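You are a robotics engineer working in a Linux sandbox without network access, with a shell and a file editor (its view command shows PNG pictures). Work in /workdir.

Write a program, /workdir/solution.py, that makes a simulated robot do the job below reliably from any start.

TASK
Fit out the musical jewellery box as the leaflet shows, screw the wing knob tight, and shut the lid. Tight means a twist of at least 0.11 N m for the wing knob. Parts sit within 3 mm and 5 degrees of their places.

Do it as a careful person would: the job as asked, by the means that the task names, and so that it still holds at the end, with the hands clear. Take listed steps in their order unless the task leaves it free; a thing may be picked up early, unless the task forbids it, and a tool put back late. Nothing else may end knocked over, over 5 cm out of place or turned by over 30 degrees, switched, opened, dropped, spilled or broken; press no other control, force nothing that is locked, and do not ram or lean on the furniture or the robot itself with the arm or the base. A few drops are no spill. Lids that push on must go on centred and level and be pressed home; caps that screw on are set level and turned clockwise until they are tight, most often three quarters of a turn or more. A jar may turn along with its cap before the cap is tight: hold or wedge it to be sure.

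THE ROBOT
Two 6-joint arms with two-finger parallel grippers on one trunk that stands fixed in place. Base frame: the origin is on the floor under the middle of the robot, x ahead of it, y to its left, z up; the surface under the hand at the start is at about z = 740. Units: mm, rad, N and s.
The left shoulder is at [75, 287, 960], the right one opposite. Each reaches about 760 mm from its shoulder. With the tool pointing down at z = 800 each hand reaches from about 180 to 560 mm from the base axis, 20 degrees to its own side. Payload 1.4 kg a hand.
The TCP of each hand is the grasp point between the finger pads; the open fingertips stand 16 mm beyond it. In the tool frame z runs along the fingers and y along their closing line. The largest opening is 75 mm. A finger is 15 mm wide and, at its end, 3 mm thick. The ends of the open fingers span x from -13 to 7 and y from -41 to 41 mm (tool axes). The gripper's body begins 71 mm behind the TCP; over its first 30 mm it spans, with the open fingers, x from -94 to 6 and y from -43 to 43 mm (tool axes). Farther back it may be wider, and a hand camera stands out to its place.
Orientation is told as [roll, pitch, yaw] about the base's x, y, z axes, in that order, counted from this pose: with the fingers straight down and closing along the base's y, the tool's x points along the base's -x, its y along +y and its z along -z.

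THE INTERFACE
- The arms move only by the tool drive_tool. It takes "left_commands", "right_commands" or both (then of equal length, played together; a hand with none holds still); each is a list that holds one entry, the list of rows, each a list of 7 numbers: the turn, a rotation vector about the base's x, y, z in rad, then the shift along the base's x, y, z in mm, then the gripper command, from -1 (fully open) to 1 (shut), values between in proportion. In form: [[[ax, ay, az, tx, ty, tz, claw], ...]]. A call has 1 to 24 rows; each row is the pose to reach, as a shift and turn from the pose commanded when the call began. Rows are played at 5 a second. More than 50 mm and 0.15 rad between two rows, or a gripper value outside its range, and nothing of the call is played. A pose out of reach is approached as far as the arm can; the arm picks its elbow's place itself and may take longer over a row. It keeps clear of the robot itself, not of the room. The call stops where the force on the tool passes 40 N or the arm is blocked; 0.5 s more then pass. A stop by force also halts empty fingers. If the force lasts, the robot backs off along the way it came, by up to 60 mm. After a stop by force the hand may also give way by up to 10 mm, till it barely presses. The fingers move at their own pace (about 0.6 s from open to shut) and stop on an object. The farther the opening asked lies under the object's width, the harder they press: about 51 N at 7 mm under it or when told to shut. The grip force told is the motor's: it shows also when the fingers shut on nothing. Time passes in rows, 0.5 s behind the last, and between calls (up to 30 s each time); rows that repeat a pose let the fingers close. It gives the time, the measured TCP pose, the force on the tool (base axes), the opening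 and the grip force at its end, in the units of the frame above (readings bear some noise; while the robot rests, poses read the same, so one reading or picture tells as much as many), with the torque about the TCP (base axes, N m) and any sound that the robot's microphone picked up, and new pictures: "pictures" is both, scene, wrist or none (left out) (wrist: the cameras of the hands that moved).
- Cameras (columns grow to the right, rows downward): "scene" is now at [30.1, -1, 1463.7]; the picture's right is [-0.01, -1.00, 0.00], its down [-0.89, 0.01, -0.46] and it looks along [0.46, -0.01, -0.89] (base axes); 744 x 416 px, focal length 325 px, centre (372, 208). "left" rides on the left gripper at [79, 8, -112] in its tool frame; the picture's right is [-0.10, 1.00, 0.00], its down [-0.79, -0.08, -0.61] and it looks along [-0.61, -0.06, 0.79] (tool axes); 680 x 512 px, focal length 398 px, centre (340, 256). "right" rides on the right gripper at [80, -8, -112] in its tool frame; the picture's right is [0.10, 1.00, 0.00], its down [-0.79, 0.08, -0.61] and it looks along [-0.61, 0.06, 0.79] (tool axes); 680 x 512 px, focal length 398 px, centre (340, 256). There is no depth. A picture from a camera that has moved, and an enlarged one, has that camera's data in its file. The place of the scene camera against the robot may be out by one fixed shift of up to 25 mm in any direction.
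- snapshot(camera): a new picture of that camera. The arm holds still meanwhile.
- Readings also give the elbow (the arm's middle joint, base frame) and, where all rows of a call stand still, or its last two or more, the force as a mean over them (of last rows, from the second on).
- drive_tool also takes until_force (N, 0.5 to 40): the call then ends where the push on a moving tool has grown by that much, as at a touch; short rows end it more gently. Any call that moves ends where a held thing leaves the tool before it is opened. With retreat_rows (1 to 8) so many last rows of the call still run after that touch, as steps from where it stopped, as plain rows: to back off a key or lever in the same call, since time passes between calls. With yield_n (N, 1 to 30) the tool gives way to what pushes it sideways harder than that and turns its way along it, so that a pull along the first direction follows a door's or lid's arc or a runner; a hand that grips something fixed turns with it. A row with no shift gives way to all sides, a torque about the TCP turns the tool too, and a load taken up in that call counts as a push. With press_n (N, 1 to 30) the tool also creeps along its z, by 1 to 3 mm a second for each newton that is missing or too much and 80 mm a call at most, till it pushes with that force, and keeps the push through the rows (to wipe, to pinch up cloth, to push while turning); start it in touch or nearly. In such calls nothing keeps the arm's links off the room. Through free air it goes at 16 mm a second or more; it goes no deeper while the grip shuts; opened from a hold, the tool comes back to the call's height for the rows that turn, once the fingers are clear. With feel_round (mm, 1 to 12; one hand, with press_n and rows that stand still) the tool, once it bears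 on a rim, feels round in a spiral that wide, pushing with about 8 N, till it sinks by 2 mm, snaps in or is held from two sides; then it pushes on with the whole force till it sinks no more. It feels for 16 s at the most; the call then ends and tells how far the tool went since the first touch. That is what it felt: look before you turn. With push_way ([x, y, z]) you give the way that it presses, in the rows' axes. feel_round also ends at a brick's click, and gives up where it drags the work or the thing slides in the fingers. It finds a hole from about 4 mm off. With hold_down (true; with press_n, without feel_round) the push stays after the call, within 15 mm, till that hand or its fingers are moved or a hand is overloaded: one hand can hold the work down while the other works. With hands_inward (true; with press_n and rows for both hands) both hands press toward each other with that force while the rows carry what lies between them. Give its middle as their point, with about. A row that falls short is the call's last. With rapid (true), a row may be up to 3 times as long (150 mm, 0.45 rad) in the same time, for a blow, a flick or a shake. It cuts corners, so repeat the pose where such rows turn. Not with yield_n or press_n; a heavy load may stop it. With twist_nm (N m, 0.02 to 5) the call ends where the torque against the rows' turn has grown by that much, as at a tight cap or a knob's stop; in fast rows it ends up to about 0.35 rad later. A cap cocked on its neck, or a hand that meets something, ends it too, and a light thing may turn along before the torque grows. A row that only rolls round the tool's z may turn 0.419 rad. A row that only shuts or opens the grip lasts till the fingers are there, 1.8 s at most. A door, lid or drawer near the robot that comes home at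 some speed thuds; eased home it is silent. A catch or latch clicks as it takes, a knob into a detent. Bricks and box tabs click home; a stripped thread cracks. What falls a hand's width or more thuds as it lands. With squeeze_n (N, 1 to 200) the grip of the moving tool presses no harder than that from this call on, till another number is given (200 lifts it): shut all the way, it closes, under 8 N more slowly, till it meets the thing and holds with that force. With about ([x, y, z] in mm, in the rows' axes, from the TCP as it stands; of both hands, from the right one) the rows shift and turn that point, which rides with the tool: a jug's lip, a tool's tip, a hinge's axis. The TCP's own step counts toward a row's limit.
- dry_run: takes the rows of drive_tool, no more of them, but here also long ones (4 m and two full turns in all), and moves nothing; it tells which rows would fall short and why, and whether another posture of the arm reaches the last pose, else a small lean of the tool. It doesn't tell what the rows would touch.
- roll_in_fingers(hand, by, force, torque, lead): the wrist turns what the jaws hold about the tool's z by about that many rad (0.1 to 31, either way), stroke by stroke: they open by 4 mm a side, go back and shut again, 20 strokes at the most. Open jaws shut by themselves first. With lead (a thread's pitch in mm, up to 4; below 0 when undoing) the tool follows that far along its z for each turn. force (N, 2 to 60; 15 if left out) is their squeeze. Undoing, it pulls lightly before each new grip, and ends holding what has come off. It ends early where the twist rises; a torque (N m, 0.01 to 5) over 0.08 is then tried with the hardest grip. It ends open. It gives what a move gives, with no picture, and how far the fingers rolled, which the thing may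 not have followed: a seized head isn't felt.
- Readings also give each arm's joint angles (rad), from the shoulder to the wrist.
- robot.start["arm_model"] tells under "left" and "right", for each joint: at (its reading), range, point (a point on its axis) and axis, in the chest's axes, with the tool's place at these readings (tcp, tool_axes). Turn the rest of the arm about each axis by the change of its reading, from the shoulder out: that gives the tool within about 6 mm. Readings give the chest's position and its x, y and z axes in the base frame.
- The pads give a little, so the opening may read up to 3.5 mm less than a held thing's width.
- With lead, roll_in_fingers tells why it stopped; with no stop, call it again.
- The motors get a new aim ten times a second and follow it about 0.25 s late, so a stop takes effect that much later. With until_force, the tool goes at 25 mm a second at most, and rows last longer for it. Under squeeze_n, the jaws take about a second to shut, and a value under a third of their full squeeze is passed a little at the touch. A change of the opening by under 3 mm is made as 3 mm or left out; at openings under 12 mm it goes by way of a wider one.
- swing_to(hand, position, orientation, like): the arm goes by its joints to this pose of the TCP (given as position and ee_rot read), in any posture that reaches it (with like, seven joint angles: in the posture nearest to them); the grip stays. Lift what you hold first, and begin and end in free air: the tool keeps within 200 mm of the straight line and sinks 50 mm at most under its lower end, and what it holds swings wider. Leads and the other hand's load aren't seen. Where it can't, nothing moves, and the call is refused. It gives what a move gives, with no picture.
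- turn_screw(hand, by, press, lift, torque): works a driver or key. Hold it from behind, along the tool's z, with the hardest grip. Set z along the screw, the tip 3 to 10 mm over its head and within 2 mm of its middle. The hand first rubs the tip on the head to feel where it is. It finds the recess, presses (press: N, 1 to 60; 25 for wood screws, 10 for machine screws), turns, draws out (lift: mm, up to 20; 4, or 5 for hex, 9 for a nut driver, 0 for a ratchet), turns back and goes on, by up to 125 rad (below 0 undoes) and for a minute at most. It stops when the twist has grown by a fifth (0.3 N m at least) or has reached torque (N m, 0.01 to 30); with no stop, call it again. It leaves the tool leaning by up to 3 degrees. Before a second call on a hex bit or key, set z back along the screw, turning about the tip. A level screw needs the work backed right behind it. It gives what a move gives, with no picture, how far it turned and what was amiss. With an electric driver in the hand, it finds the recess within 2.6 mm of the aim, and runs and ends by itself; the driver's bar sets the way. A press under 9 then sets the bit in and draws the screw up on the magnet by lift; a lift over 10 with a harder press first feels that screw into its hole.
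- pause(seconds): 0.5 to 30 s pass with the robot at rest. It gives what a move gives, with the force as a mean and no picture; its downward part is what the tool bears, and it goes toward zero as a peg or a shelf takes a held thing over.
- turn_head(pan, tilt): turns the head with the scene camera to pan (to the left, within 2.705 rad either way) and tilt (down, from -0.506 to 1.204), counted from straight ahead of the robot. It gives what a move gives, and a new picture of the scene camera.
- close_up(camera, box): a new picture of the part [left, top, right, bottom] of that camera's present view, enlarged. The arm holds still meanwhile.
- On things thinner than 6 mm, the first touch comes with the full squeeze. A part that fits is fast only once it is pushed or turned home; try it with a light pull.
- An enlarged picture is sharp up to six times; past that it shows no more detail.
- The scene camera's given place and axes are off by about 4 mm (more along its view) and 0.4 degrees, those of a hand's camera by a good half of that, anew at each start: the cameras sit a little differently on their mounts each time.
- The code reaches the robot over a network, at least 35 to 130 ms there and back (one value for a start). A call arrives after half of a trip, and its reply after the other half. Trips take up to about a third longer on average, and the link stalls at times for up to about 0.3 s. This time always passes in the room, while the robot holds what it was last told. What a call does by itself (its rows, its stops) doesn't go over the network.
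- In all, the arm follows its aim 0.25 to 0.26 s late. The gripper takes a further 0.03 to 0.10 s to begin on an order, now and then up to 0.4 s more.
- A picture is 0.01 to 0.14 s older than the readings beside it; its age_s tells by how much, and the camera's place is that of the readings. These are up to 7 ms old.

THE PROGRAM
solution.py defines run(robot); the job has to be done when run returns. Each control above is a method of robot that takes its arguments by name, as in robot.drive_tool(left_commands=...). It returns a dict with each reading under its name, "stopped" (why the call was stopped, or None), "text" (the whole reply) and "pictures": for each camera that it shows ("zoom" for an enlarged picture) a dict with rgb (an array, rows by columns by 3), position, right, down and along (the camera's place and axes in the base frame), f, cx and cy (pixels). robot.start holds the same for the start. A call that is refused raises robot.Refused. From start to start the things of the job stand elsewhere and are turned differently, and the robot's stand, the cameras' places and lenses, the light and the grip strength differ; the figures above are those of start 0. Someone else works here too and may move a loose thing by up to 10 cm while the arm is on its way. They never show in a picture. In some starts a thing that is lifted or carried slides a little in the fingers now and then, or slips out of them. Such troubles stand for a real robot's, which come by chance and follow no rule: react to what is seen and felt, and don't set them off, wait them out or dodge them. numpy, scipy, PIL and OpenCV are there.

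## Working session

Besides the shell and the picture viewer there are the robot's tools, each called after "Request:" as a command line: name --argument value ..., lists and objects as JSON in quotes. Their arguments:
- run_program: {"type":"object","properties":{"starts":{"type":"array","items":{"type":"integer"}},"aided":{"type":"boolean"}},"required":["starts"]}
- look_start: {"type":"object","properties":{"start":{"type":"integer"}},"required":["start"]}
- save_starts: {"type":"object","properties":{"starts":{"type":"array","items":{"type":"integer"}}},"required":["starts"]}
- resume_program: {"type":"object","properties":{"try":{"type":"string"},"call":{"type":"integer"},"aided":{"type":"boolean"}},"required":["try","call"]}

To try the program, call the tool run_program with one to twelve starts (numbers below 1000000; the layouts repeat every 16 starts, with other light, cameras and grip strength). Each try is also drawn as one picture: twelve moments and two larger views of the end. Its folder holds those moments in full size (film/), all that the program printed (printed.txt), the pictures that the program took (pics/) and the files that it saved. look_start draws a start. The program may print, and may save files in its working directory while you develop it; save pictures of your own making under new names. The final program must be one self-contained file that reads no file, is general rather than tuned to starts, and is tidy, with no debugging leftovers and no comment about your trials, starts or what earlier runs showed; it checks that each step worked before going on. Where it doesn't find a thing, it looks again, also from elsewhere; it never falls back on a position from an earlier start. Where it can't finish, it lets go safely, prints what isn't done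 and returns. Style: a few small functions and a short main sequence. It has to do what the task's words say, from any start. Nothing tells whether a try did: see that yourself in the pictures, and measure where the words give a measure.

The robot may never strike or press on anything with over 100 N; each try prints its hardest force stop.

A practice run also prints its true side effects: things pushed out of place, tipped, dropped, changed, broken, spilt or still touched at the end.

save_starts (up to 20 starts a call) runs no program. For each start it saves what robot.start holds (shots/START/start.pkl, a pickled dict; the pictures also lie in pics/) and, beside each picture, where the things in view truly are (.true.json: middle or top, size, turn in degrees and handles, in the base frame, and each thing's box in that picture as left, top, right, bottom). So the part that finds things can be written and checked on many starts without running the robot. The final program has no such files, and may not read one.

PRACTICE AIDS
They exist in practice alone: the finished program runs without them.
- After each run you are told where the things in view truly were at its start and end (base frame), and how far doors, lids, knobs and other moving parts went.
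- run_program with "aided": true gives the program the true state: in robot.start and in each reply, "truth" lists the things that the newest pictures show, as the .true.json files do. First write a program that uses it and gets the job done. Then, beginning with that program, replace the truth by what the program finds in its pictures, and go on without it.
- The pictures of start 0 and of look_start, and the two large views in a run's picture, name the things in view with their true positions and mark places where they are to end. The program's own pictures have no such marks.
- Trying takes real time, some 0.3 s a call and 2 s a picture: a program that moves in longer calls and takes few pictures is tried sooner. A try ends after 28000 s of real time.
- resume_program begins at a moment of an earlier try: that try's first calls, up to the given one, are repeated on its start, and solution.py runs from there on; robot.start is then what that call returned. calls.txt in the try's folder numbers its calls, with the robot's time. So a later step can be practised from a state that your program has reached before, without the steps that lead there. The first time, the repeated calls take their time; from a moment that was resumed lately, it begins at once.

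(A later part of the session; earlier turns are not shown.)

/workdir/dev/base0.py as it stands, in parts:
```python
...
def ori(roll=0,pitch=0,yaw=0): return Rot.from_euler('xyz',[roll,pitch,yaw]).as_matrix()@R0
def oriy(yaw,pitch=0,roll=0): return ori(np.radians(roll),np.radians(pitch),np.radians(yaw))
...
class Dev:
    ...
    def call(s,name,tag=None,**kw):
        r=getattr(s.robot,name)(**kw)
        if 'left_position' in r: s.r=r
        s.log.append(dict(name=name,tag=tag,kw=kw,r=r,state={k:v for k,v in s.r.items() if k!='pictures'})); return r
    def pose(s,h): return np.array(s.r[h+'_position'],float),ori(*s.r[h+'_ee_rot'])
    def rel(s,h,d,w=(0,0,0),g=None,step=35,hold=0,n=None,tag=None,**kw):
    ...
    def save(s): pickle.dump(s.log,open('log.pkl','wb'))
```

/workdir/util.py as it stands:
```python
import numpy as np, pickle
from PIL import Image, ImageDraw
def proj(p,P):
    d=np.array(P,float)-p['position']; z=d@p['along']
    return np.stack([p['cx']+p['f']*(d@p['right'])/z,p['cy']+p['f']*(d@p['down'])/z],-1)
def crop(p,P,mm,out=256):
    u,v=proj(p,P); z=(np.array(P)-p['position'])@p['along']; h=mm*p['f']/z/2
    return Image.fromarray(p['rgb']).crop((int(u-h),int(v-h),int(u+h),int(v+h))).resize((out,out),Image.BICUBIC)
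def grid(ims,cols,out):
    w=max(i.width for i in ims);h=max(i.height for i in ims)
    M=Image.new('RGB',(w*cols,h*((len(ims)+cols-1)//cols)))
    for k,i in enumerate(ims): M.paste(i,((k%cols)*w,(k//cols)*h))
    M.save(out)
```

Request:
run_program --starts '[0]'

```text
start 0: the program ran to its end; ended at 64 s after 83 calls; force stops 0; side effects: none; picture: runs/006_start0/film.png
truly, at the start (base frame, mm): jewellery box middle [440.0, -55.0, 757.0], turned -90.0 degrees; long divider middle [332.0, 202.0, 761.0], turned 15.0 degrees; short divider middle [344.0, 158.0, 761.0], turned 15.0 degrees; short divider middle [355.0, 115.0, 761.0], turned 15.0 degrees; music movement middle [434.0, -292.0, 757.0], turned 152.0 degrees; movement cover middle [355.0, 349.0, 756.0], turned -22.0 degrees; ring roll middle [604.0, -331.0, 757.0], turned -26.0 degrees; ring roll middle [295.0, -402.0, 757.0], turned -42.0 degrees; ring roll middle [615.0, -398.0, 757.0], turned -105.0 degrees; watch pillow middle [287.0, -101.0, 757.0], turned -46.0 degrees; watch pillow middle [425.0, -212.0, 757.0], turned 14.0 degrees; earring pad middle [579.0, -244.0, 755.0], turned -44.0 degrees; divider rack middle [344.0, 158.0, 748.0], turned -75.0 degrees; jewellery box glass lid middle [575.0, -55.0, 753.0], turned to 180.0 degrees (shut 0.0, open 180.0); parts rest middle [378.0, 339.0, 747.0], turned -22.0 degrees
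truly, at the end (base frame, mm): jewellery box middle [440.0, -55.0, 757.0], turned -90.0 degrees; long divider middle [332.0, 202.0, 761.0], turned 15.0 degrees; short divider middle [344.0, 158.0, 761.0], turned 15.0 degrees; short divider middle [355.0, 115.0, 761.0], turned 15.0 degrees; music movement middle [434.0, -292.0, 757.0], turned 152.0 degrees; movement cover middle [355.0, 349.0, 756.0], turned -22.0 degrees; ring roll middle [604.0, -331.0, 757.0], turned -26.0 degrees; ring roll middle [295.0, -402.0, 757.0], turned -42.0 degrees; ring roll middle [615.0, -398.0, 757.0], turned -105.0 degrees; watch pillow middle [287.0, -101.0, 757.0], turned -46.0 degrees; watch pillow middle [425.0, -212.0, 757.0], turned 14.0 degrees; earring pad middle [579.0, -244.0, 755.0], turned -44.0 degrees; wing knob middle [509.0, 225.0, 746.0], turned 23.0 degrees; divider rack middle [344.0, 158.0, 748.0], turned -75.0 degrees; parts rest middle [378.0, 339.0, 747.0], turned -22.0 degrees; jewellery box glass lid middle [575.0, -55.0, 753.0], turned to 180.0 degrees (shut 0.0, open 180.0)
truly, parts that move: jewellery box glass lid turns from 0 (shut) to 180 (open) degrees: 180 at the start, 180 to 180 on the way, 180 at the end
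box_hi [-22.7 -22.3  14.3] [0.022, -0.014, 0.002] [-4.8, -3.8, -1.2]
box_lo [-0.5 -0.6 -8.5] [-0.007, 0.005, -0.002] [-0.4, -0.9, 0.9]
box_top [ 49.4  -5.6 -51.5] [-0.033, 0.059, -0.005] [1.1, -0.1, -2.1]
box_side [ 24.  -49.   -5.4] [-0.002, 0.009, 0.303] [-1.6, -1.5, -0.4]
mov [ 2.  -0.6  5.6] [0.004, -0.016, -0.005] [-0.2, -0.7, 1.1]
mov2 [ 2.3  0.8 -0.3] [0.016, -0.004, -1.05] [2.8, 0.4, -1.0]
pad [-10.4  -8.5  17.7] [0.049, -0.031, -0.833] [1.0, 0.2, 0.4]
roll [-39.8  76.9  13.5] [0.033, -0.019, -0.824] [0.1, -0.3, 0.5]
-0.5 55.9 0.0
0 37.0 0.1
0.5 19.1 0.1
0.8 8.1 0.0
1 0.0 39.3
rack [ 3.3 -0.4 -0.4] [-0.003, -0.003, 0.269] [-1.2, 0.0, 0.8]
rack_side [-0.9 -0.3 -1.5] [-0.003, -0.002, -1.307] [1.9, -1.5, -1.7]
cover [3.5 1.6 0.7] [0.009, -0.003, -0.386] [-3.1, -0.3, 1.6]
cover_side [-0.5  0.6  0.6] [0.007, 0.004, -1.745] [3.7, 0.6, -0.4]
knob [ 1.9 -2.5  1.1] [0.007, -0.005, 0.002] [-5.3, 1.7, 0.6]
knob2 [ 1.   0.9 -0.3] [0.007, 0.004, -1.174] [5.7, -2.3, -1.2]
time: 64.1
left_position: [510.0, 220.9, 799.7]
left_ee_rot: [0.007, 0.004, -1.174]
left_contact_force: [5.7, -2.3, -1.2]
left_mean force: [6.0, -1.45, -0.7]
left_torque: [0.02, 0.04, 0.08]
left_finger_gap: 75.0
left_finger_force: 0.1
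left_joint angles: [0.253, 0.974, 0.0, 1.114, 1.052, 1.578, -0.922]
left_elbow: [291.0, 240.0, 1107.9]
right_position: [398.6, -397.4, 938.4]
right_ee_rot: [-0.014, 0.021, 0.007]
right_contact_force: [2.6, -0.4, -0.9]
right_mean force: [2.25, -0.41, 0.3]
right_torque: [0.05, -0.03, -0.01]
right_finger_gap: 0.0
right_finger_force: 40.0
right_joint angles: [-0.241, 0.503, 0.0, 1.363, 1.293, 1.59, -0.248]
right_elbow: [203.0, -335.0, 1190.9]
left joints allow a turn about the tool's z of: [1.047, -3.142]
chest position: [-0.1, -0.1, 960.1]
chest axes: [[1.0, 0.0, 0.0], [0.0, 1.0, 0.0], [0.0, 0.0, 1.0]]
head pan, tilt: [-0.012, 1.087]
```

```bash
cd /workdir; python3 - <<'E'
import pickle,numpy as np
L=pickle.load(open('runs/006_start0/log.pkl','rb'))
std=('time','left_','right_','chest','head','left joints','right joints')
for i,e in enumerate(L):
    if e['name']=='drive_tool':
        h='left' if 'left_commands' in e['kw'] else 'right'
        rows=e['kw'][h+'_commands'][0]
        ex=[l for l in e['r']['text'].split('\n') if not l.startswith(std)]
        if i<45: print(i,h,len(rows),np.round(rows[-1],2),e['r']['time'],e['r'][h+'_position'],e['r'][h+'_ee_rot'],e['r'][h+'_joint angles'],ex)
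print(L[1]['r'].keys())
E
```

```text
0 left 11 [-0.000e+00  1.000e-02  1.000e-02 -9.500e+00  3.591e+02 -1.070e+01
 -1.000e+00] 2.8 [244.0, 444.9, 999.1] [0.004, 0.019, 0.035] [-0.564, 0.01, 0.0, 1.744, 1.403, 1.583, -0.529] []
1 right 9 [-1.000e-02 -0.000e+00 -0.000e+00  1.393e+02  1.432e+02 -6.030e+01
 -1.000e+00] 4.5 [459.3, -76.7, 915.9] [0.028, -0.026, 0.005] [0.463, 0.991, 0.0, 0.607, 1.504, 1.557, 0.457] ['right hand out of reach, approached as far as the arm can: row 6 (row 6: joint 4 at its end (1 is at the shoulder); short by 36.0 mm and 0.0 rad)']
2 right 4 [-3.00e-02  3.00e-02 -1.00e-02  2.07e+01  2.17e+01 -1.59e+01 -1.00e+00] 5.3 [457.3, -77.3, 914.3] [0.022, -0.014, 0.002] [0.463, 0.998, 0.0, 0.604, 1.517, 1.557, 0.461] ['right hand out of reach, approached as far as the arm can: row 1 (row 1: joint 4 at its end (1 is at the shoulder); short by 31.0 mm and 0.035 rad)']
7 right 6 [-2.00e-02  1.00e-02 -0.00e+00  2.27e+01  2.23e+01 -8.43e+01 -1.00e+00] 6.7 [477.8, -56.0, 835.5] [0.002, 0.003, 0.002] [0.485, 1.309, 0.0, 0.311, 1.522, 1.569, 0.483] ['right hand out of reach, approached as far as the arm can: row 3 (row 3: joint 4 at its end (1 is at the shoulder); short by 3.0 mm and 0.0 rad)']
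8 right 4 [-0.  -0.  -0.   2.2  1.  -5.5 -1. ] 8.1 [479.5, -55.6, 821.5] [-0.007, 0.005, -0.002] [0.487, 1.356, 0.0, 0.276, 1.518, 1.574, 0.487] []
13 right 7 [ 1.00e-02  4.30e-01  0.00e+00 -5.95e+01  6.00e-01  3.85e+01 -1.00e+00] 9.1 [478.0, -56.4, 819.3] [-0.012, 0.014, -0.002] [0.487, 1.37, 0.0, 0.257, 1.534, 1.574, 0.487] ['right hand out of reach, approached as far as the arm can: row 1 (row 1: joint 4 at its end (1 is at the shoulder); short by 16.0 mm and 0.105 rad)']
14 right 7 [ 1.00e-02  4.20e-01 -0.00e+00 -5.80e+01  1.40e+00  4.07e+01 -1.00e+00] 9.8 [469.4, -60.6, 808.5] [-0.033, 0.059, -0.005] [0.487, 1.389, 0.0, 0.269, 1.552, 1.573, 0.49] ['right hand out of reach, approached as far as the arm can: row 1 (row 1: joint 4 at its end (1 is at the shoulder); short by 14.0 mm and 0.087 rad)']
19 right 12 [ 6.00e-02 -3.00e-02  1.23e+00 -2.94e+01  7.06e+01  2.15e+01 -1.00e+00] 11.0 [466.3, -51.1, 813.1] [-0.019, 0.042, 0.118] [0.515, 1.375, 0.0, 0.278, 1.536, 1.573, 0.396] ['right hand out of reach, approached as far as the arm can: row 2 (row 2: joint 4 at its end (1 is at the shoulder); short by 9.0 mm and 0.122 rad)']
20 right 11 [ 4.00e-02 -2.00e-02  1.10e+00 -2.63e+01  6.11e+01  1.69e+01 -1.00e+00] 12.0 [464.0, -39.0, 824.6] [-0.002, 0.009, 0.303] [0.552, 1.342, 0.0, 0.291, 1.517, 1.571, 0.248] ['right hand out of reach, approached as far as the arm can: row 2 (row 2: joint 4 at its end (1 is at the shoulder); short by 5.0 mm and 0.087 rad)']
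25 right 3 [ 0.00e+00 -1.00e-02 -3.00e-01 -2.40e+01 -6.10e+01  7.54e+01 -1.00e+00] 13.4 [436.3, -98.6, 897.5] [-0.007, 0.014, 0.057] [0.452, 0.85, 0.0, 0.948, 1.358, 1.573, 0.394] []
26 right 10 [ 1.000e-02 -1.000e-02 -6.000e-02  8.700e+00 -1.934e+02 -8.750e+01
 -1.000e+00] 16.0 [449.0, -292.5, 820.2] [0.004, -0.021, -0.037] [0.012, 0.724, 0.0, 1.478, 0.916, 1.569, 0.051] []
27 right 4 [ -0.     0.02   0.04  -4.     0.5  -10.2   -1.  ] 17.3 [447.0, -292.6, 815.6] [0.004, -0.016, -0.005] [0.016, 0.731, 0.0, 1.489, 0.906, 1.569, 0.021] []
30 right 11 [ 0.    0.02 -1.04 -2.    0.6  -5.6  -1.  ] 20.2 [438.5, -289.8, 792.5] [-0.022, 0.024, -1.021] [-0.072, 0.716, 0.0, 1.627, 0.833, 1.564, 0.949] []
31 right 4 [-1.00e-02 -3.00e-02 -3.00e-02  6.50e+00 -2.20e+00  1.75e+01 -1.00e+00] 21.6 [447.3, -291.2, 809.7] [0.016, -0.004, -1.05] [-0.075, 0.667, 0.0, 1.627, 0.833, 1.566, 0.976] []
34 right 7 [-1.000e-02  2.000e-02  2.800e-01  1.317e+02  4.720e+01  3.000e-01
 -1.000e+00] 23.1 [569.6, -252.4, 822.8] [0.051, -0.033, -0.841] [0.024, 1.3, 0.0, 0.377, 1.403, 1.564, 0.866] ['right hand out of reach, approached as far as the arm can: row 4 (row 4: joint 4 at its end (1 is at the shoulder); short by 22.0 mm and 0.035 rad)']
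35 right 4 [-1.00e-02  6.00e-02  7.00e-02  9.40e+00  8.40e+00 -1.28e+01 -1.00e+00] 23.8 [568.6, -252.5, 827.7] [0.049, -0.031, -0.833] [0.024, 1.328, 0.0, 0.304, 1.454, 1.562, 0.857] ['right hand out of reach, approached as far as the arm can: row 1 (row 1: joint 4 at its end (1 is at the shoulder); short by 19.0 mm and 0.087 rad)']
37 right 6 [-2.00e-02  5.00e-02  3.80e-01  3.54e+01 -7.85e+01 -1.77e+01 -1.00e+00] 24.6 [564.5, -253.0, 823.5] [0.035, -0.019, -0.831] [0.024, 1.328, 0.0, 0.319, 1.456, 1.564, 0.855] ["right hand out of reach, approached as far as the arm can: row 1 (row 1: the arm can't take that pose from this posture; short by 29.0 mm and 0.122 rad)"]
38 right 6 [-2.00e-02  4.00e-02  3.80e-01  3.95e+01 -7.80e+01 -1.35e+01 -1.00e+00] 25.4 [564.2, -254.1, 823.5] [0.033, -0.019, -0.824] [0.023, 1.328, 0.0, 0.319, 1.456, 1.564, 0.846] ['right hand out of reach, approached as far as the arm can: row 1 (row 1: joint 4 at its end (1 is at the shoulder); short by 28.0 mm and 0.122 rad)']
40 right 8 [-2.000e-02  3.000e-02  8.200e-01 -1.642e+02 -1.459e+02  1.265e+02
 -1.000e+00] 27.6 [403.2, -394.5, 937.4] [-0.014, 0.014, -0.036] [-0.236, 0.513, 0.0, 1.351, 1.29, 1.588, -0.199] []
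41 right 4 [ 0.   0.   0.   0.   0.   0.  -0.5] 29.2 [400.2, -396.7, 937.4] [-0.014, 0.021, 0.011] [-0.237, 0.506, 0.0, 1.36, 1.292, 1.588, -0.248] []
43 right 4 [0. 0. 0. 0. 0. 0. 0.] 30.8 [399.9, -396.6, 937.4] [-0.012, 0.023, 0.009] [-0.237, 0.508, 0.0, 1.36, 1.293, 1.588, -0.248] []
dict_keys(['stopped', 'text', 'time', 'left_position', 'left_ee_rot', 'left_contact_force', 'left_torque', 'left_finger_gap', 'left_finger_force', 'left_joint angles', 'left_elbow', 'right_position', 'right_ee_rot', 'right_contact_force', 'right_torque', 'right_finger_gap', 'right_finger_force', 'right_joint angles', 'right_elbow', 'right hand out of reach, approached as far as the arm can', "right joints allow a turn about the tool's z of", 'chest position', 'chest axes', 'head pan, tilt', 'pictures'])
```

```bash
cd /workdir; cat >> util.py <<'E'
def load(run): return pickle.load(open(f'/workdir/runs/{run}/log.pkl','rb'))
def pics(L,tag):
    return [dict(p,cam=c,state=e['state']) for e in L if e['tag']==tag for c,p in e['r'].get('pictures',{}).items()]
def im(p): return Image.fromarray(p['rgb'])
E
python3 - <<'E'
from util import *
L=load('006_start0')
grid([im(p) for p in pics(L,'box_lo')],2,'/tmp/a.png')
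grid([im(p) for t in ['mov','mov2'] for p in pics(L,t)],2,'/tmp/b.png')
grid([im(pics(L,t)[i]) for t,i in [('rack',0),('rack_side',0),('rack_side',1),('rack_side',2)]],2,'/tmp/c.png')
grid([im(pics(L,t)[i]) for t,i in [('cover',0),('cover_side',3),('knob',1),('knob2',1)]],2,'/tmp/d.png')
E
```

```text
(no output)
```

View /tmp/a.png

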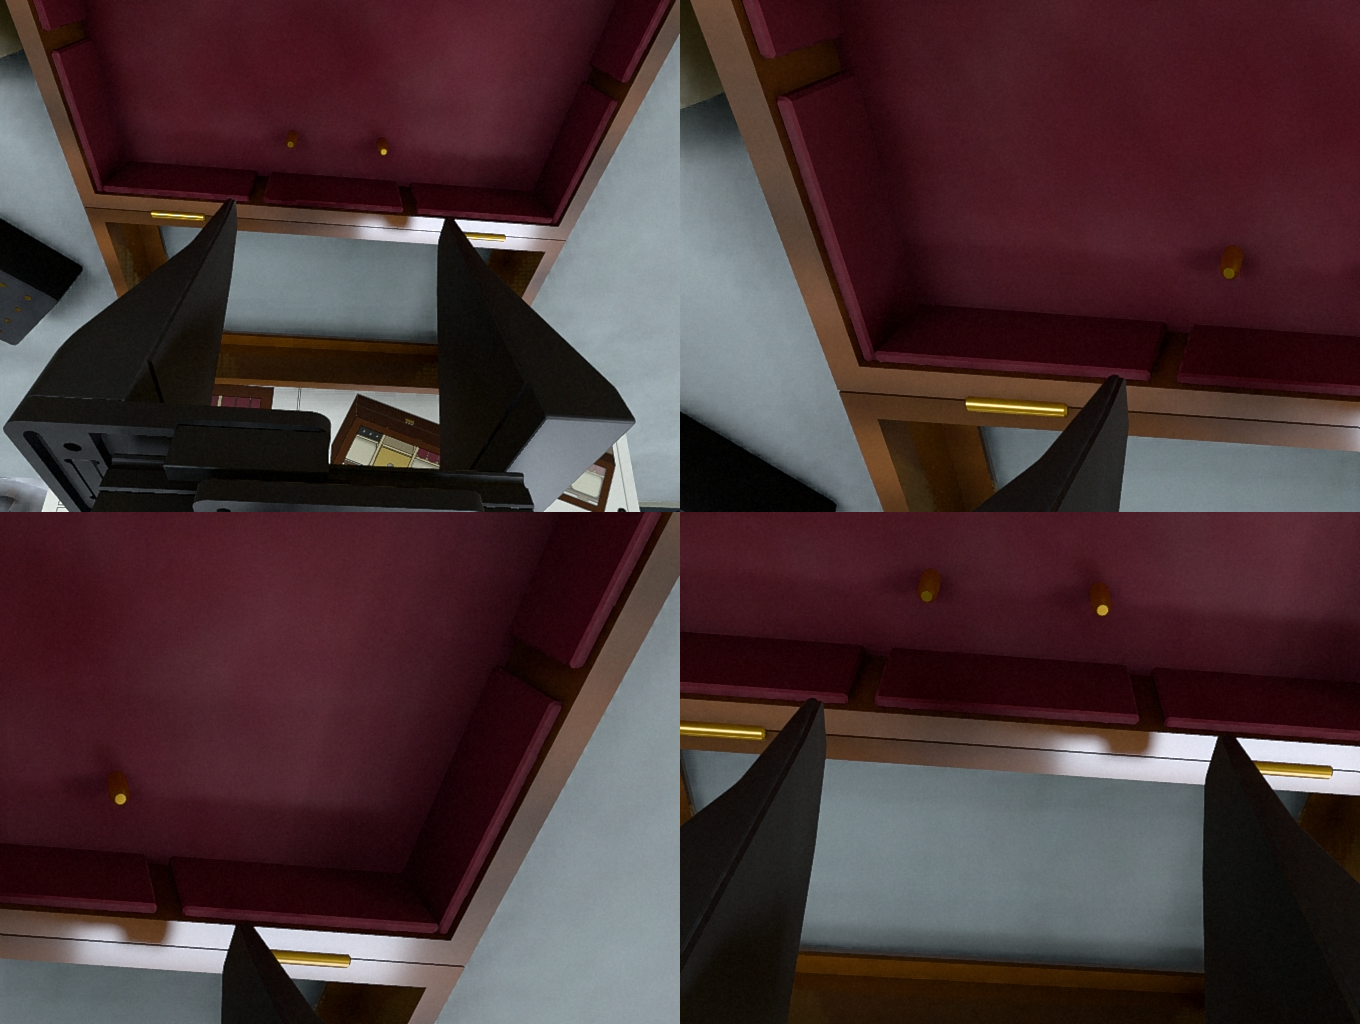

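View /tmp/b.png

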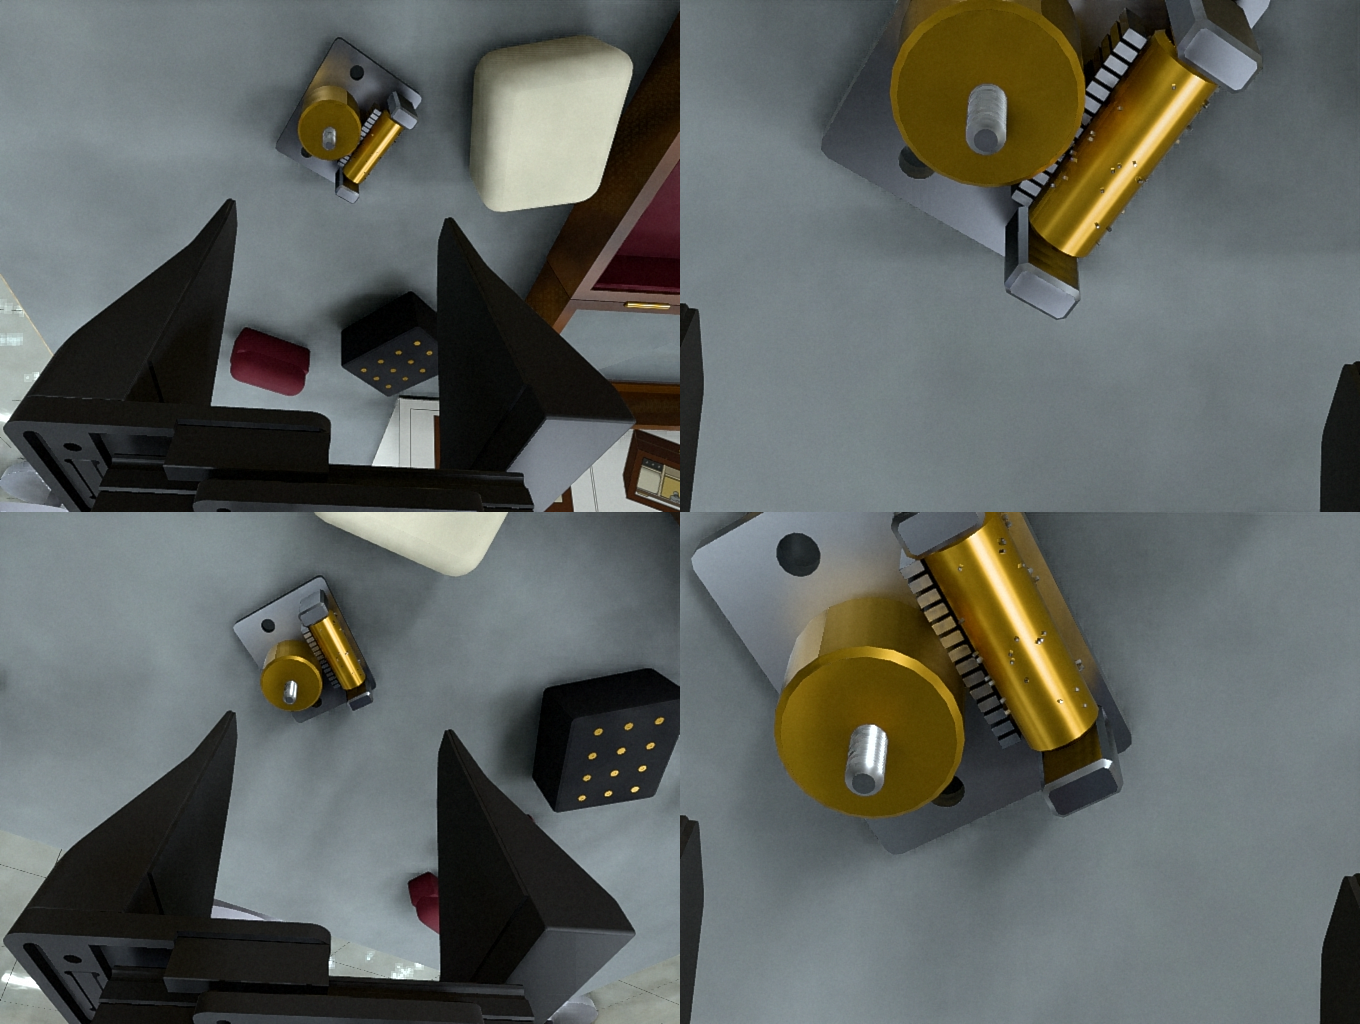

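View /tmp/c.png

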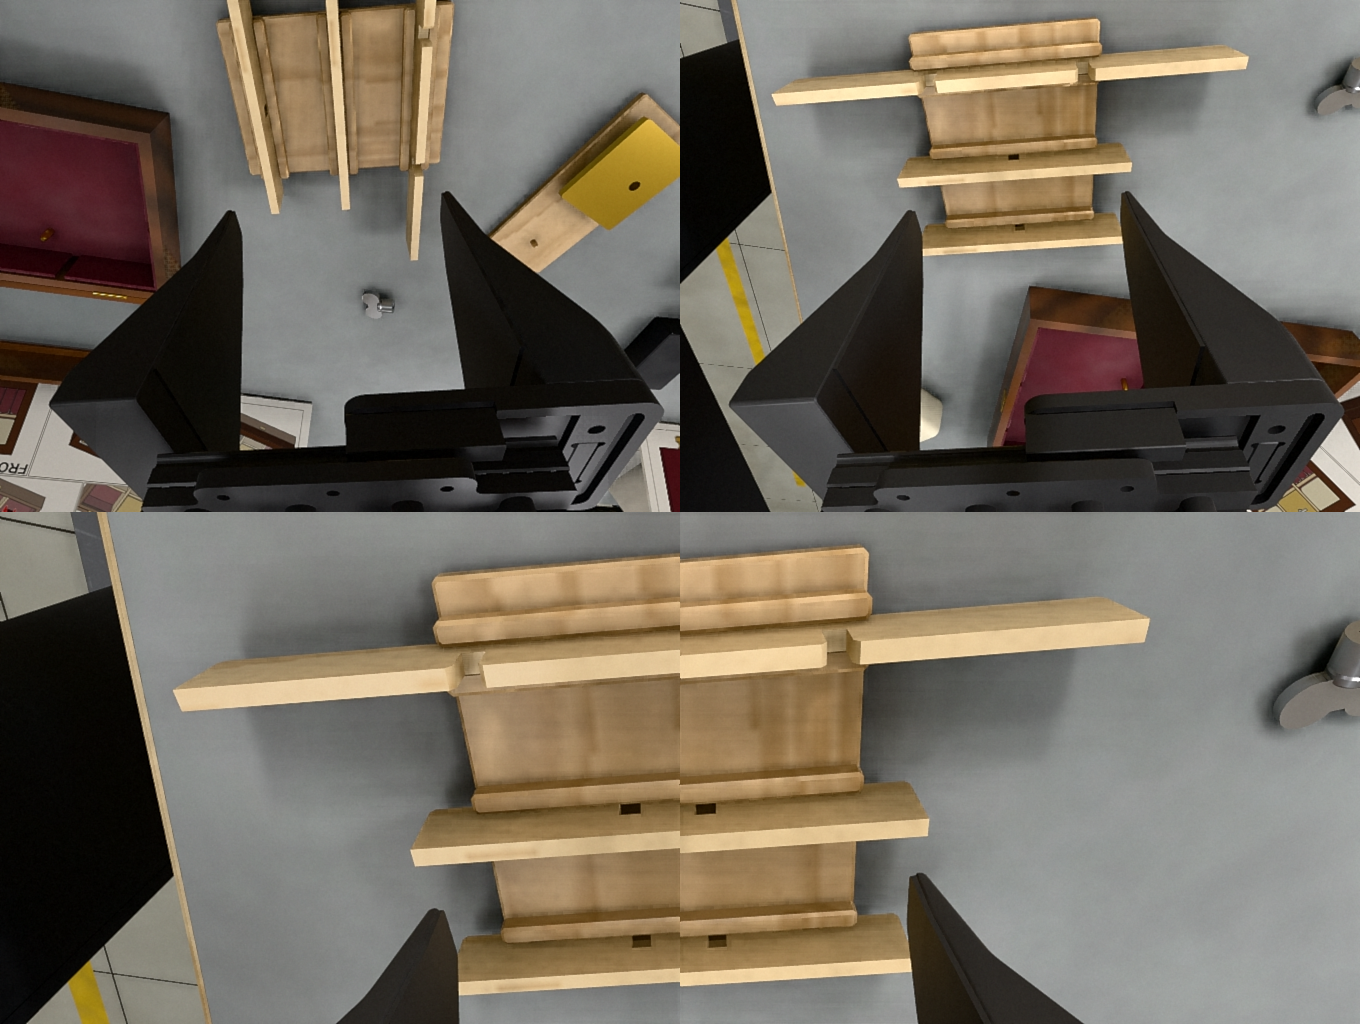

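View /tmp/d.png

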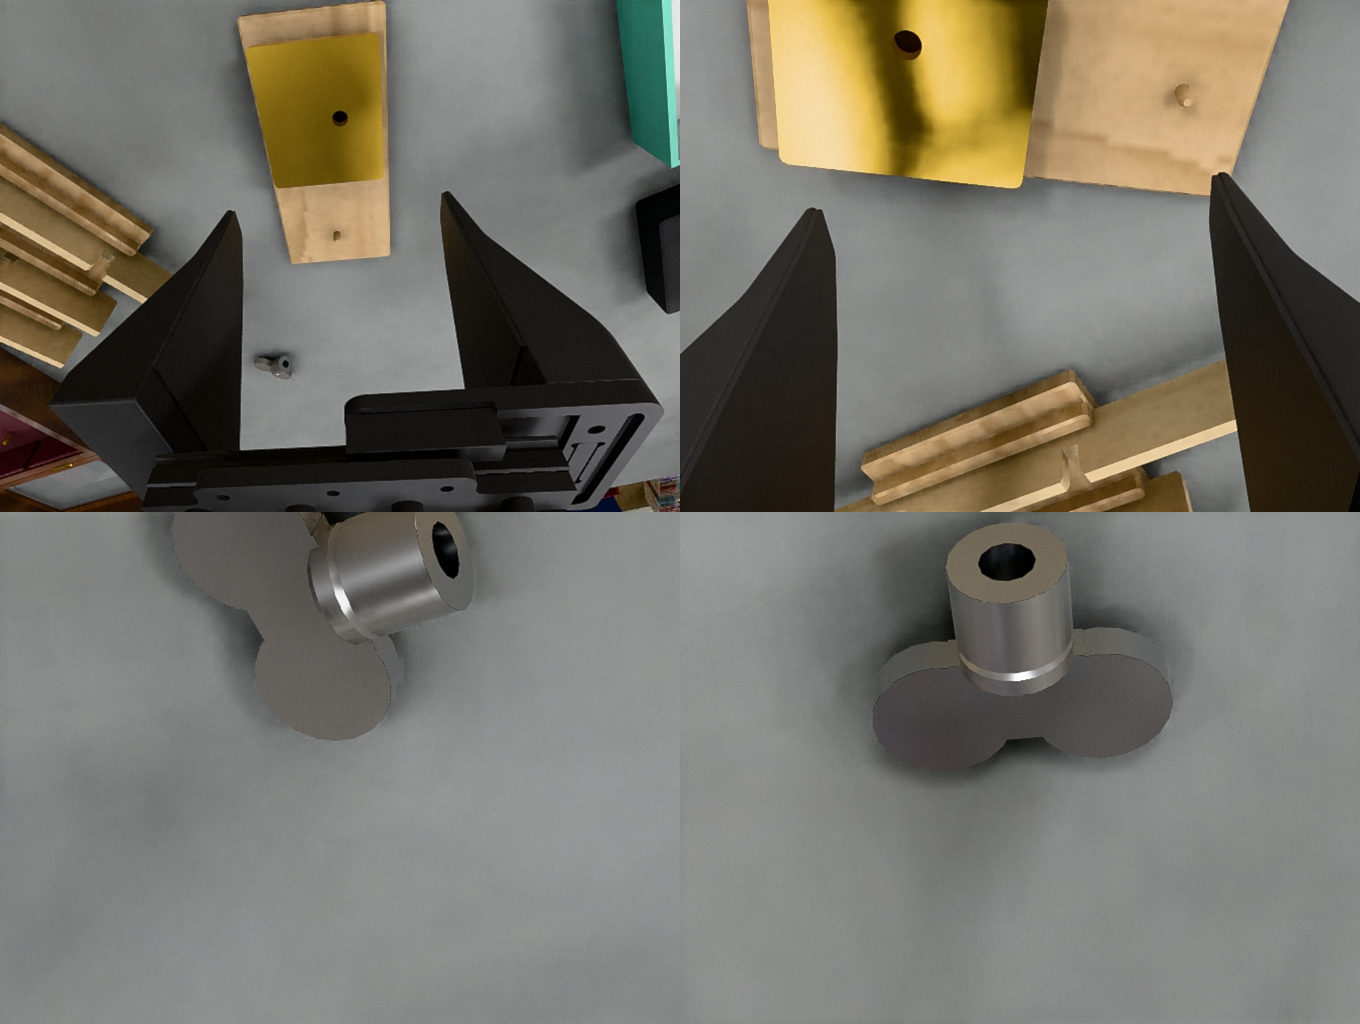

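```bash
cd /workdir; cat > dev/kin0.py <<'E'
import numpy as np
from scipy.spatial.transform import Rotation as Rot
def rot(axis,a):
    c,s=np.cos(a),np.sin(a); i,j={'x':(1,2),'y':(2,0),'z':(0,1)}[axis]
    M=np.eye(3); M[i,i]=M[j,j]=c; M[i,j]=-s; M[j,i]=s; return M
def fk(h,q,c):
    L0,L1,L2,o2,L3,L4,L5,o5,z0,o6=c
    sg=1 if h=='right' else -1
    A=rot('z',sg*q[0]); p=np.array([60,-300*sg,z0])+A@[L0,0,0]
    A=A@rot('y',q[1]); p=p+A@[0,0,L1]
    A=A@rot('y',q[2]+o2); p=p+A@[0,0,L2]
    A=A@rot('y',q[3]-o2+o5); p=p+A@[0,0,L3]
    A=A@rot('x',sg*(q[4]-np.pi/2+o6))@rot('z',sg*q[5])
    return p+A@[L5,0,L4],A
E
python3 - <<'E'
from util import *
import sys; sys.path.insert(0,'dev')
from kin0 import *
from base0 import ori
from scipy.optimize import least_squares
L=load('006_start0')
D=[(h,np.delete(e['state'][h+'_joint angles'],2),np.array(e['state'][h+'_position']),ori(*e['state'][h+'_ee_rot'])) for e in L if e['name']=='drive_tool' for h in ('left','right')]
def res(c):
    o=[]
    for h,q,p,R in D:
        P,A=fk(h,q,c); o+=list(P-p)+list(300*Rot.from_matrix(A@R.T).as_rotvec())
    return np.array(o)
s=least_squares(res,[20,264,252,-0.24,74,166,43,0,960,0]); print(s.x.round(4),np.abs(s.fun).reshape(-1,6).mean(0),np.abs(s.fun).max())
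for st in (0,1,5,9):
    a=pickle.load(open(f'shots/{st}/start.pkl','rb'))['arm_model']['right']
    P=np.array(a['point']); ax=np.array(a['axis']); T=np.array(a['tool_axes'])
    W=P[5]+ax[5]*((P[6]-P[5])@ax[5])
    print(np.linalg.norm(P[3]-P[1]),np.linalg.norm(P[4]-P[3]),np.linalg.norm(W-P[4]),T@(a['tcp']-W))
E
```

```text
[ 1.994420e+01  2.641365e+02  2.523030e+02 -2.393000e-01  6.898820e+01
  1.702627e+02  4.416330e+01  0.000000e+00  9.590396e+02 -1.000000e-04] [0.21145258 0.21212804 0.22542538 0.24397164 0.2998663  0.23615551] 1.006352917960627
263.97594587386175 252.21040819125605 73.9707377324253 [4.40008542e+01 2.11770973e-02 1.66306834e+02]
264.04671935095126 252.2545737940147 74.06631418366274 [ 4.39701567e+01 -1.40756294e-02  1.66206694e+02]
264.0459050998519 252.30112960508126 74.01188922455275 [ 4.39898333e+01 -3.45589697e-02  1.66203495e+02]
263.97319939721154 252.2638896076884 74.00695494836614 [4.40055402e+01 7.77962186e-02 1.66265584e+02]
```

```bash
cd /workdir; cat > dev/kin1.py <<'E'
def rot(axis,a):
    c,s=np.cos(a),np.sin(a); i,j={'x':(1,2),'y':(2,0),'z':(0,1)}[axis]
    M=np.eye(3); M[i,i]=M[j,j]=c; M[i,j]=-s; M[j,i]=s; return M
SG={'left':-1,'right':1}
def fk(h,q):
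    sg=SG[h]
    A=rot('z',sg*q[0]); p=np.array([60,-300*sg,960])+A@[20,0,0]
    A=A@rot('y',q[1]); p=p+A@[0,0,264]
    A=A@rot('y',q[2]); p=p+A@[-60,0,245]
    A=A@rot('y',q[3]); p=p+A@[0,0,74]
    A=A@rot('x',sg*(q[4]-np.pi/2))@rot('z',sg*q[5])
    return p+A@[44,0,166.25],A
def ik(h,p,R):
    sg=SG[h]; W=p-R@[44,0,166.25]-[60,-300*sg,960]
    az=np.arctan2(W[1],W[0]); B=rot('z',-az)@R
    phi=np.arctan2(B[0,2],B[2,2])%(2*np.pi); q5=-np.arcsin(B[1,2]); q6=np.arctan2(B[1,0],B[1,1])
    r=np.hypot(W[0],W[1])-20-74*np.sin(phi); z=W[2]-74*np.cos(phi)
    L2=np.hypot(60,245); c=(r*r+z*z-264**2-L2**2)/(2*264*L2); e=np.arccos(np.clip(c,-1,1))
    q2=np.arctan2(r,z)-np.arctan2(L2*np.sin(e),264+L2*np.cos(e)); q3=e+np.arctan2(60,245)
    return np.array([sg*az,q2,q3,phi-q2-q3,np.pi/2+sg*q5,sg*q6])
E
cat > dev/e2.py <<'E'
def run(robot):
    D=Dev(robot); h='right'; rec=[]
    try:
        p=np.array([400.,-200,860]); R=oriy(0)
        r=D.call('swing_to',hand=h,position=list(p),orientation=[0,0,0]); print(r['text'][-300:])
        def note(tag): rec.append((tag,D.r['time'],p.copy(),R.copy(),*D.pose(h),D.r[h+'_contact_force']))
        note('swing')
        for k in range(4): D.call('pause',seconds=1); note('pause')
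        for ax in (2,0,1):
            for st,n in ((-2,10),(2,20),(-2,10)) if ax==2 else ((-1,7),(1,14),(-1,7)):
                for k in range(n):
                    d=np.zeros(3); d[ax]=st; D.rel(h,d); p=p+d; note('xyz'[ax])
            D.call('pause',seconds=3); note('pause')
        for ax in (0,1,2):
            for st,n in ((-.01,5),(.01,10),(-.01,5)):
                for k in range(n):
                    w=np.zeros(3); w[ax]=st; D.rel(h,[0,0,0],w); R=Rot.from_rotvec(w).as_matrix()@R; note('r'+'xyz'[ax])
        rng=np.random.default_rng(0)
        for k in range(24):
            t=np.array([400.,-200,860])+rng.uniform(-1,1,3)*[60,100,30]; Rt=oriy(rng.uniform(-40,40),rng.uniform(-15,5),rng.uniform(-8,8))
            D.rel(h,t-p,Rot.from_matrix(Rt@R.T).as_rotvec(),step=20,hold=2); p,R=t,Rt; note('rand')
            q=ik(h,p,R); rows=[]
            for a in (1,-.8,.64,-.5,.38,-.28,.2,-.13,.08,-.04,0):
                pp,RR=fk(h,q+a*np.array([.02,.04,.04,.04,.04,.05]))
                rows+=[list(Rot.from_matrix(RR@R.T).as_rotvec())+list(pp-p)+[-1]]*2
            if k%2: D.call('drive_tool',right_commands=[rows]); note('dither')
            else: D.call('pause',seconds=3); note('rest')
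    finally: D.save(); pickle.dump(rec,open('rec.pkl','wb'))
E
cat dev/base0.py dev/kin1.py dev/e2.py > solution.py; python3 - <<'E'
from solution import *
for h in ('left','right'):
    q=np.array([.3,.5,1.2,1.1,1.3,.7]); print(ik(h,*fk(h,q)))
print(fk('left',[0.714, 0.19, 1.494, 1.454, 1.58, 0.707])[0],fk('right',[0.298, 0.258,1.611, 1.267, 1.559, 0.295])[0])
E
```

```text
[0.3 0.5 1.2 1.1 1.3 0.7]
[0.3 0.5 1.2 1.1 1.3 0.7]
[ 259.54816946   91.29873209 1010.56474013] [ 340.93415516 -198.27917996  960.3130177 ]
```

Request:
run_program --starts '[0]'

```text
start 0: the program crashed; ended at 146 s after 168 calls; force stops 0; side effects: none; picture: runs/007_start0/film.png
truly, at the start (base frame, mm): jewellery box middle [440.0, -55.0, 757.0], turned -90.0 degrees; long divider middle [332.0, 202.0, 761.0], turned 15.0 degrees; short divider middle [344.0, 158.0, 761.0], turned 15.0 degrees; short divider middle [355.0, 115.0, 761.0], turned 15.0 degrees; music movement middle [434.0, -292.0, 757.0], turned 152.0 degrees; movement cover middle [355.0, 349.0, 756.0], turned -22.0 degrees; ring roll middle [604.0, -331.0, 757.0], turned -26.0 degrees; ring roll middle [295.0, -402.0, 757.0], turned -42.0 degrees; ring roll middle [615.0, -398.0, 757.0], turned -105.0 degrees; watch pillow middle [287.0, -101.0, 757.0], turned -46.0 degrees; watch pillow middle [425.0, -212.0, 757.0], turned 14.0 degrees; earring pad middle [579.0, -244.0, 755.0], turned -44.0 degrees; divider rack middle [344.0, 158.0, 748.0], turned -75.0 degrees; jewellery box glass lid middle [575.0, -55.0, 753.0], turned to 180.0 degrees (shut 0.0, open 180.0); parts rest middle [378.0, 339.0, 747.0], turned -22.0 degrees
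truly, at the end (base frame, mm): jewellery box middle [440.0, -55.0, 757.0], turned -90.0 degrees; long divider middle [332.0, 202.0, 761.0], turned 15.0 degrees; short divider middle [344.0, 158.0, 761.0], turned 15.0 degrees; short divider middle [355.0, 115.0, 761.0], turned 15.0 degrees; music movement middle [434.0, -292.0, 757.0], turned 152.0 degrees; movement cover middle [355.0, 349.0, 756.0], turned -22.0 degrees; ring roll middle [604.0, -331.0, 757.0], turned -26.0 degrees; ring roll middle [295.0, -402.0, 757.0], turned -42.0 degrees; ring roll middle [615.0, -398.0, 757.0], turned -105.0 degrees; watch pillow middle [287.0, -101.0, 757.0], turned -46.0 degrees; watch pillow middle [425.0, -212.0, 757.0], turned 14.0 degrees; earring pad middle [579.0, -244.0, 755.0], turned -44.0 degrees; wing knob middle [509.0, 225.0, 746.0], turned 23.0 degrees; jewellery box glass lid middle [575.0, -55.0, 753.0], turned to 180.0 degrees (shut 0.0, open 180.0); divider rack middle [344.0, 158.0, 748.0], turned -75.0 degrees; leaflet middle [766.0, -22.0, 873.0], turned -92.0 degrees
truly, parts that move: jewellery box glass lid turns from 0 (shut) to 180 (open) degrees: 180 at the start, 180 to 180 on the way, 180 at the end
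12, -0.05]
right_finger_gap: 75.0
right_finger_force: 0.1
right_joint angles: [0.258, 0.546, 0.0, 1.606, 1.035, 1.562, 0.267]
right_elbow: [212.0, -260.0, 1186.1]
chest position: [0.0, -0.1, 960.1]
chest axes: [[1.0, 0.0, -0.0001], [0.0, 1.0, 0.0], [0.0001, 0.0, 1.0]]
head pan, tilt: [-0.012, 1.087]
Traceback (most recent call last):
  File "solution.py", line 80, in run
    if k%2: D.call('drive_tool',right_commands=[rows]); note('dither')
            ~~~~~~^^^^^^^^^^^^^^^^^^^^^^^^^^^^^^^^^^^^
  File "solution.py", line 13, in call
    r=getattr(s.robot,name)(**kw)
Refused: row 3 steps farther than a row can; nothing moved
```

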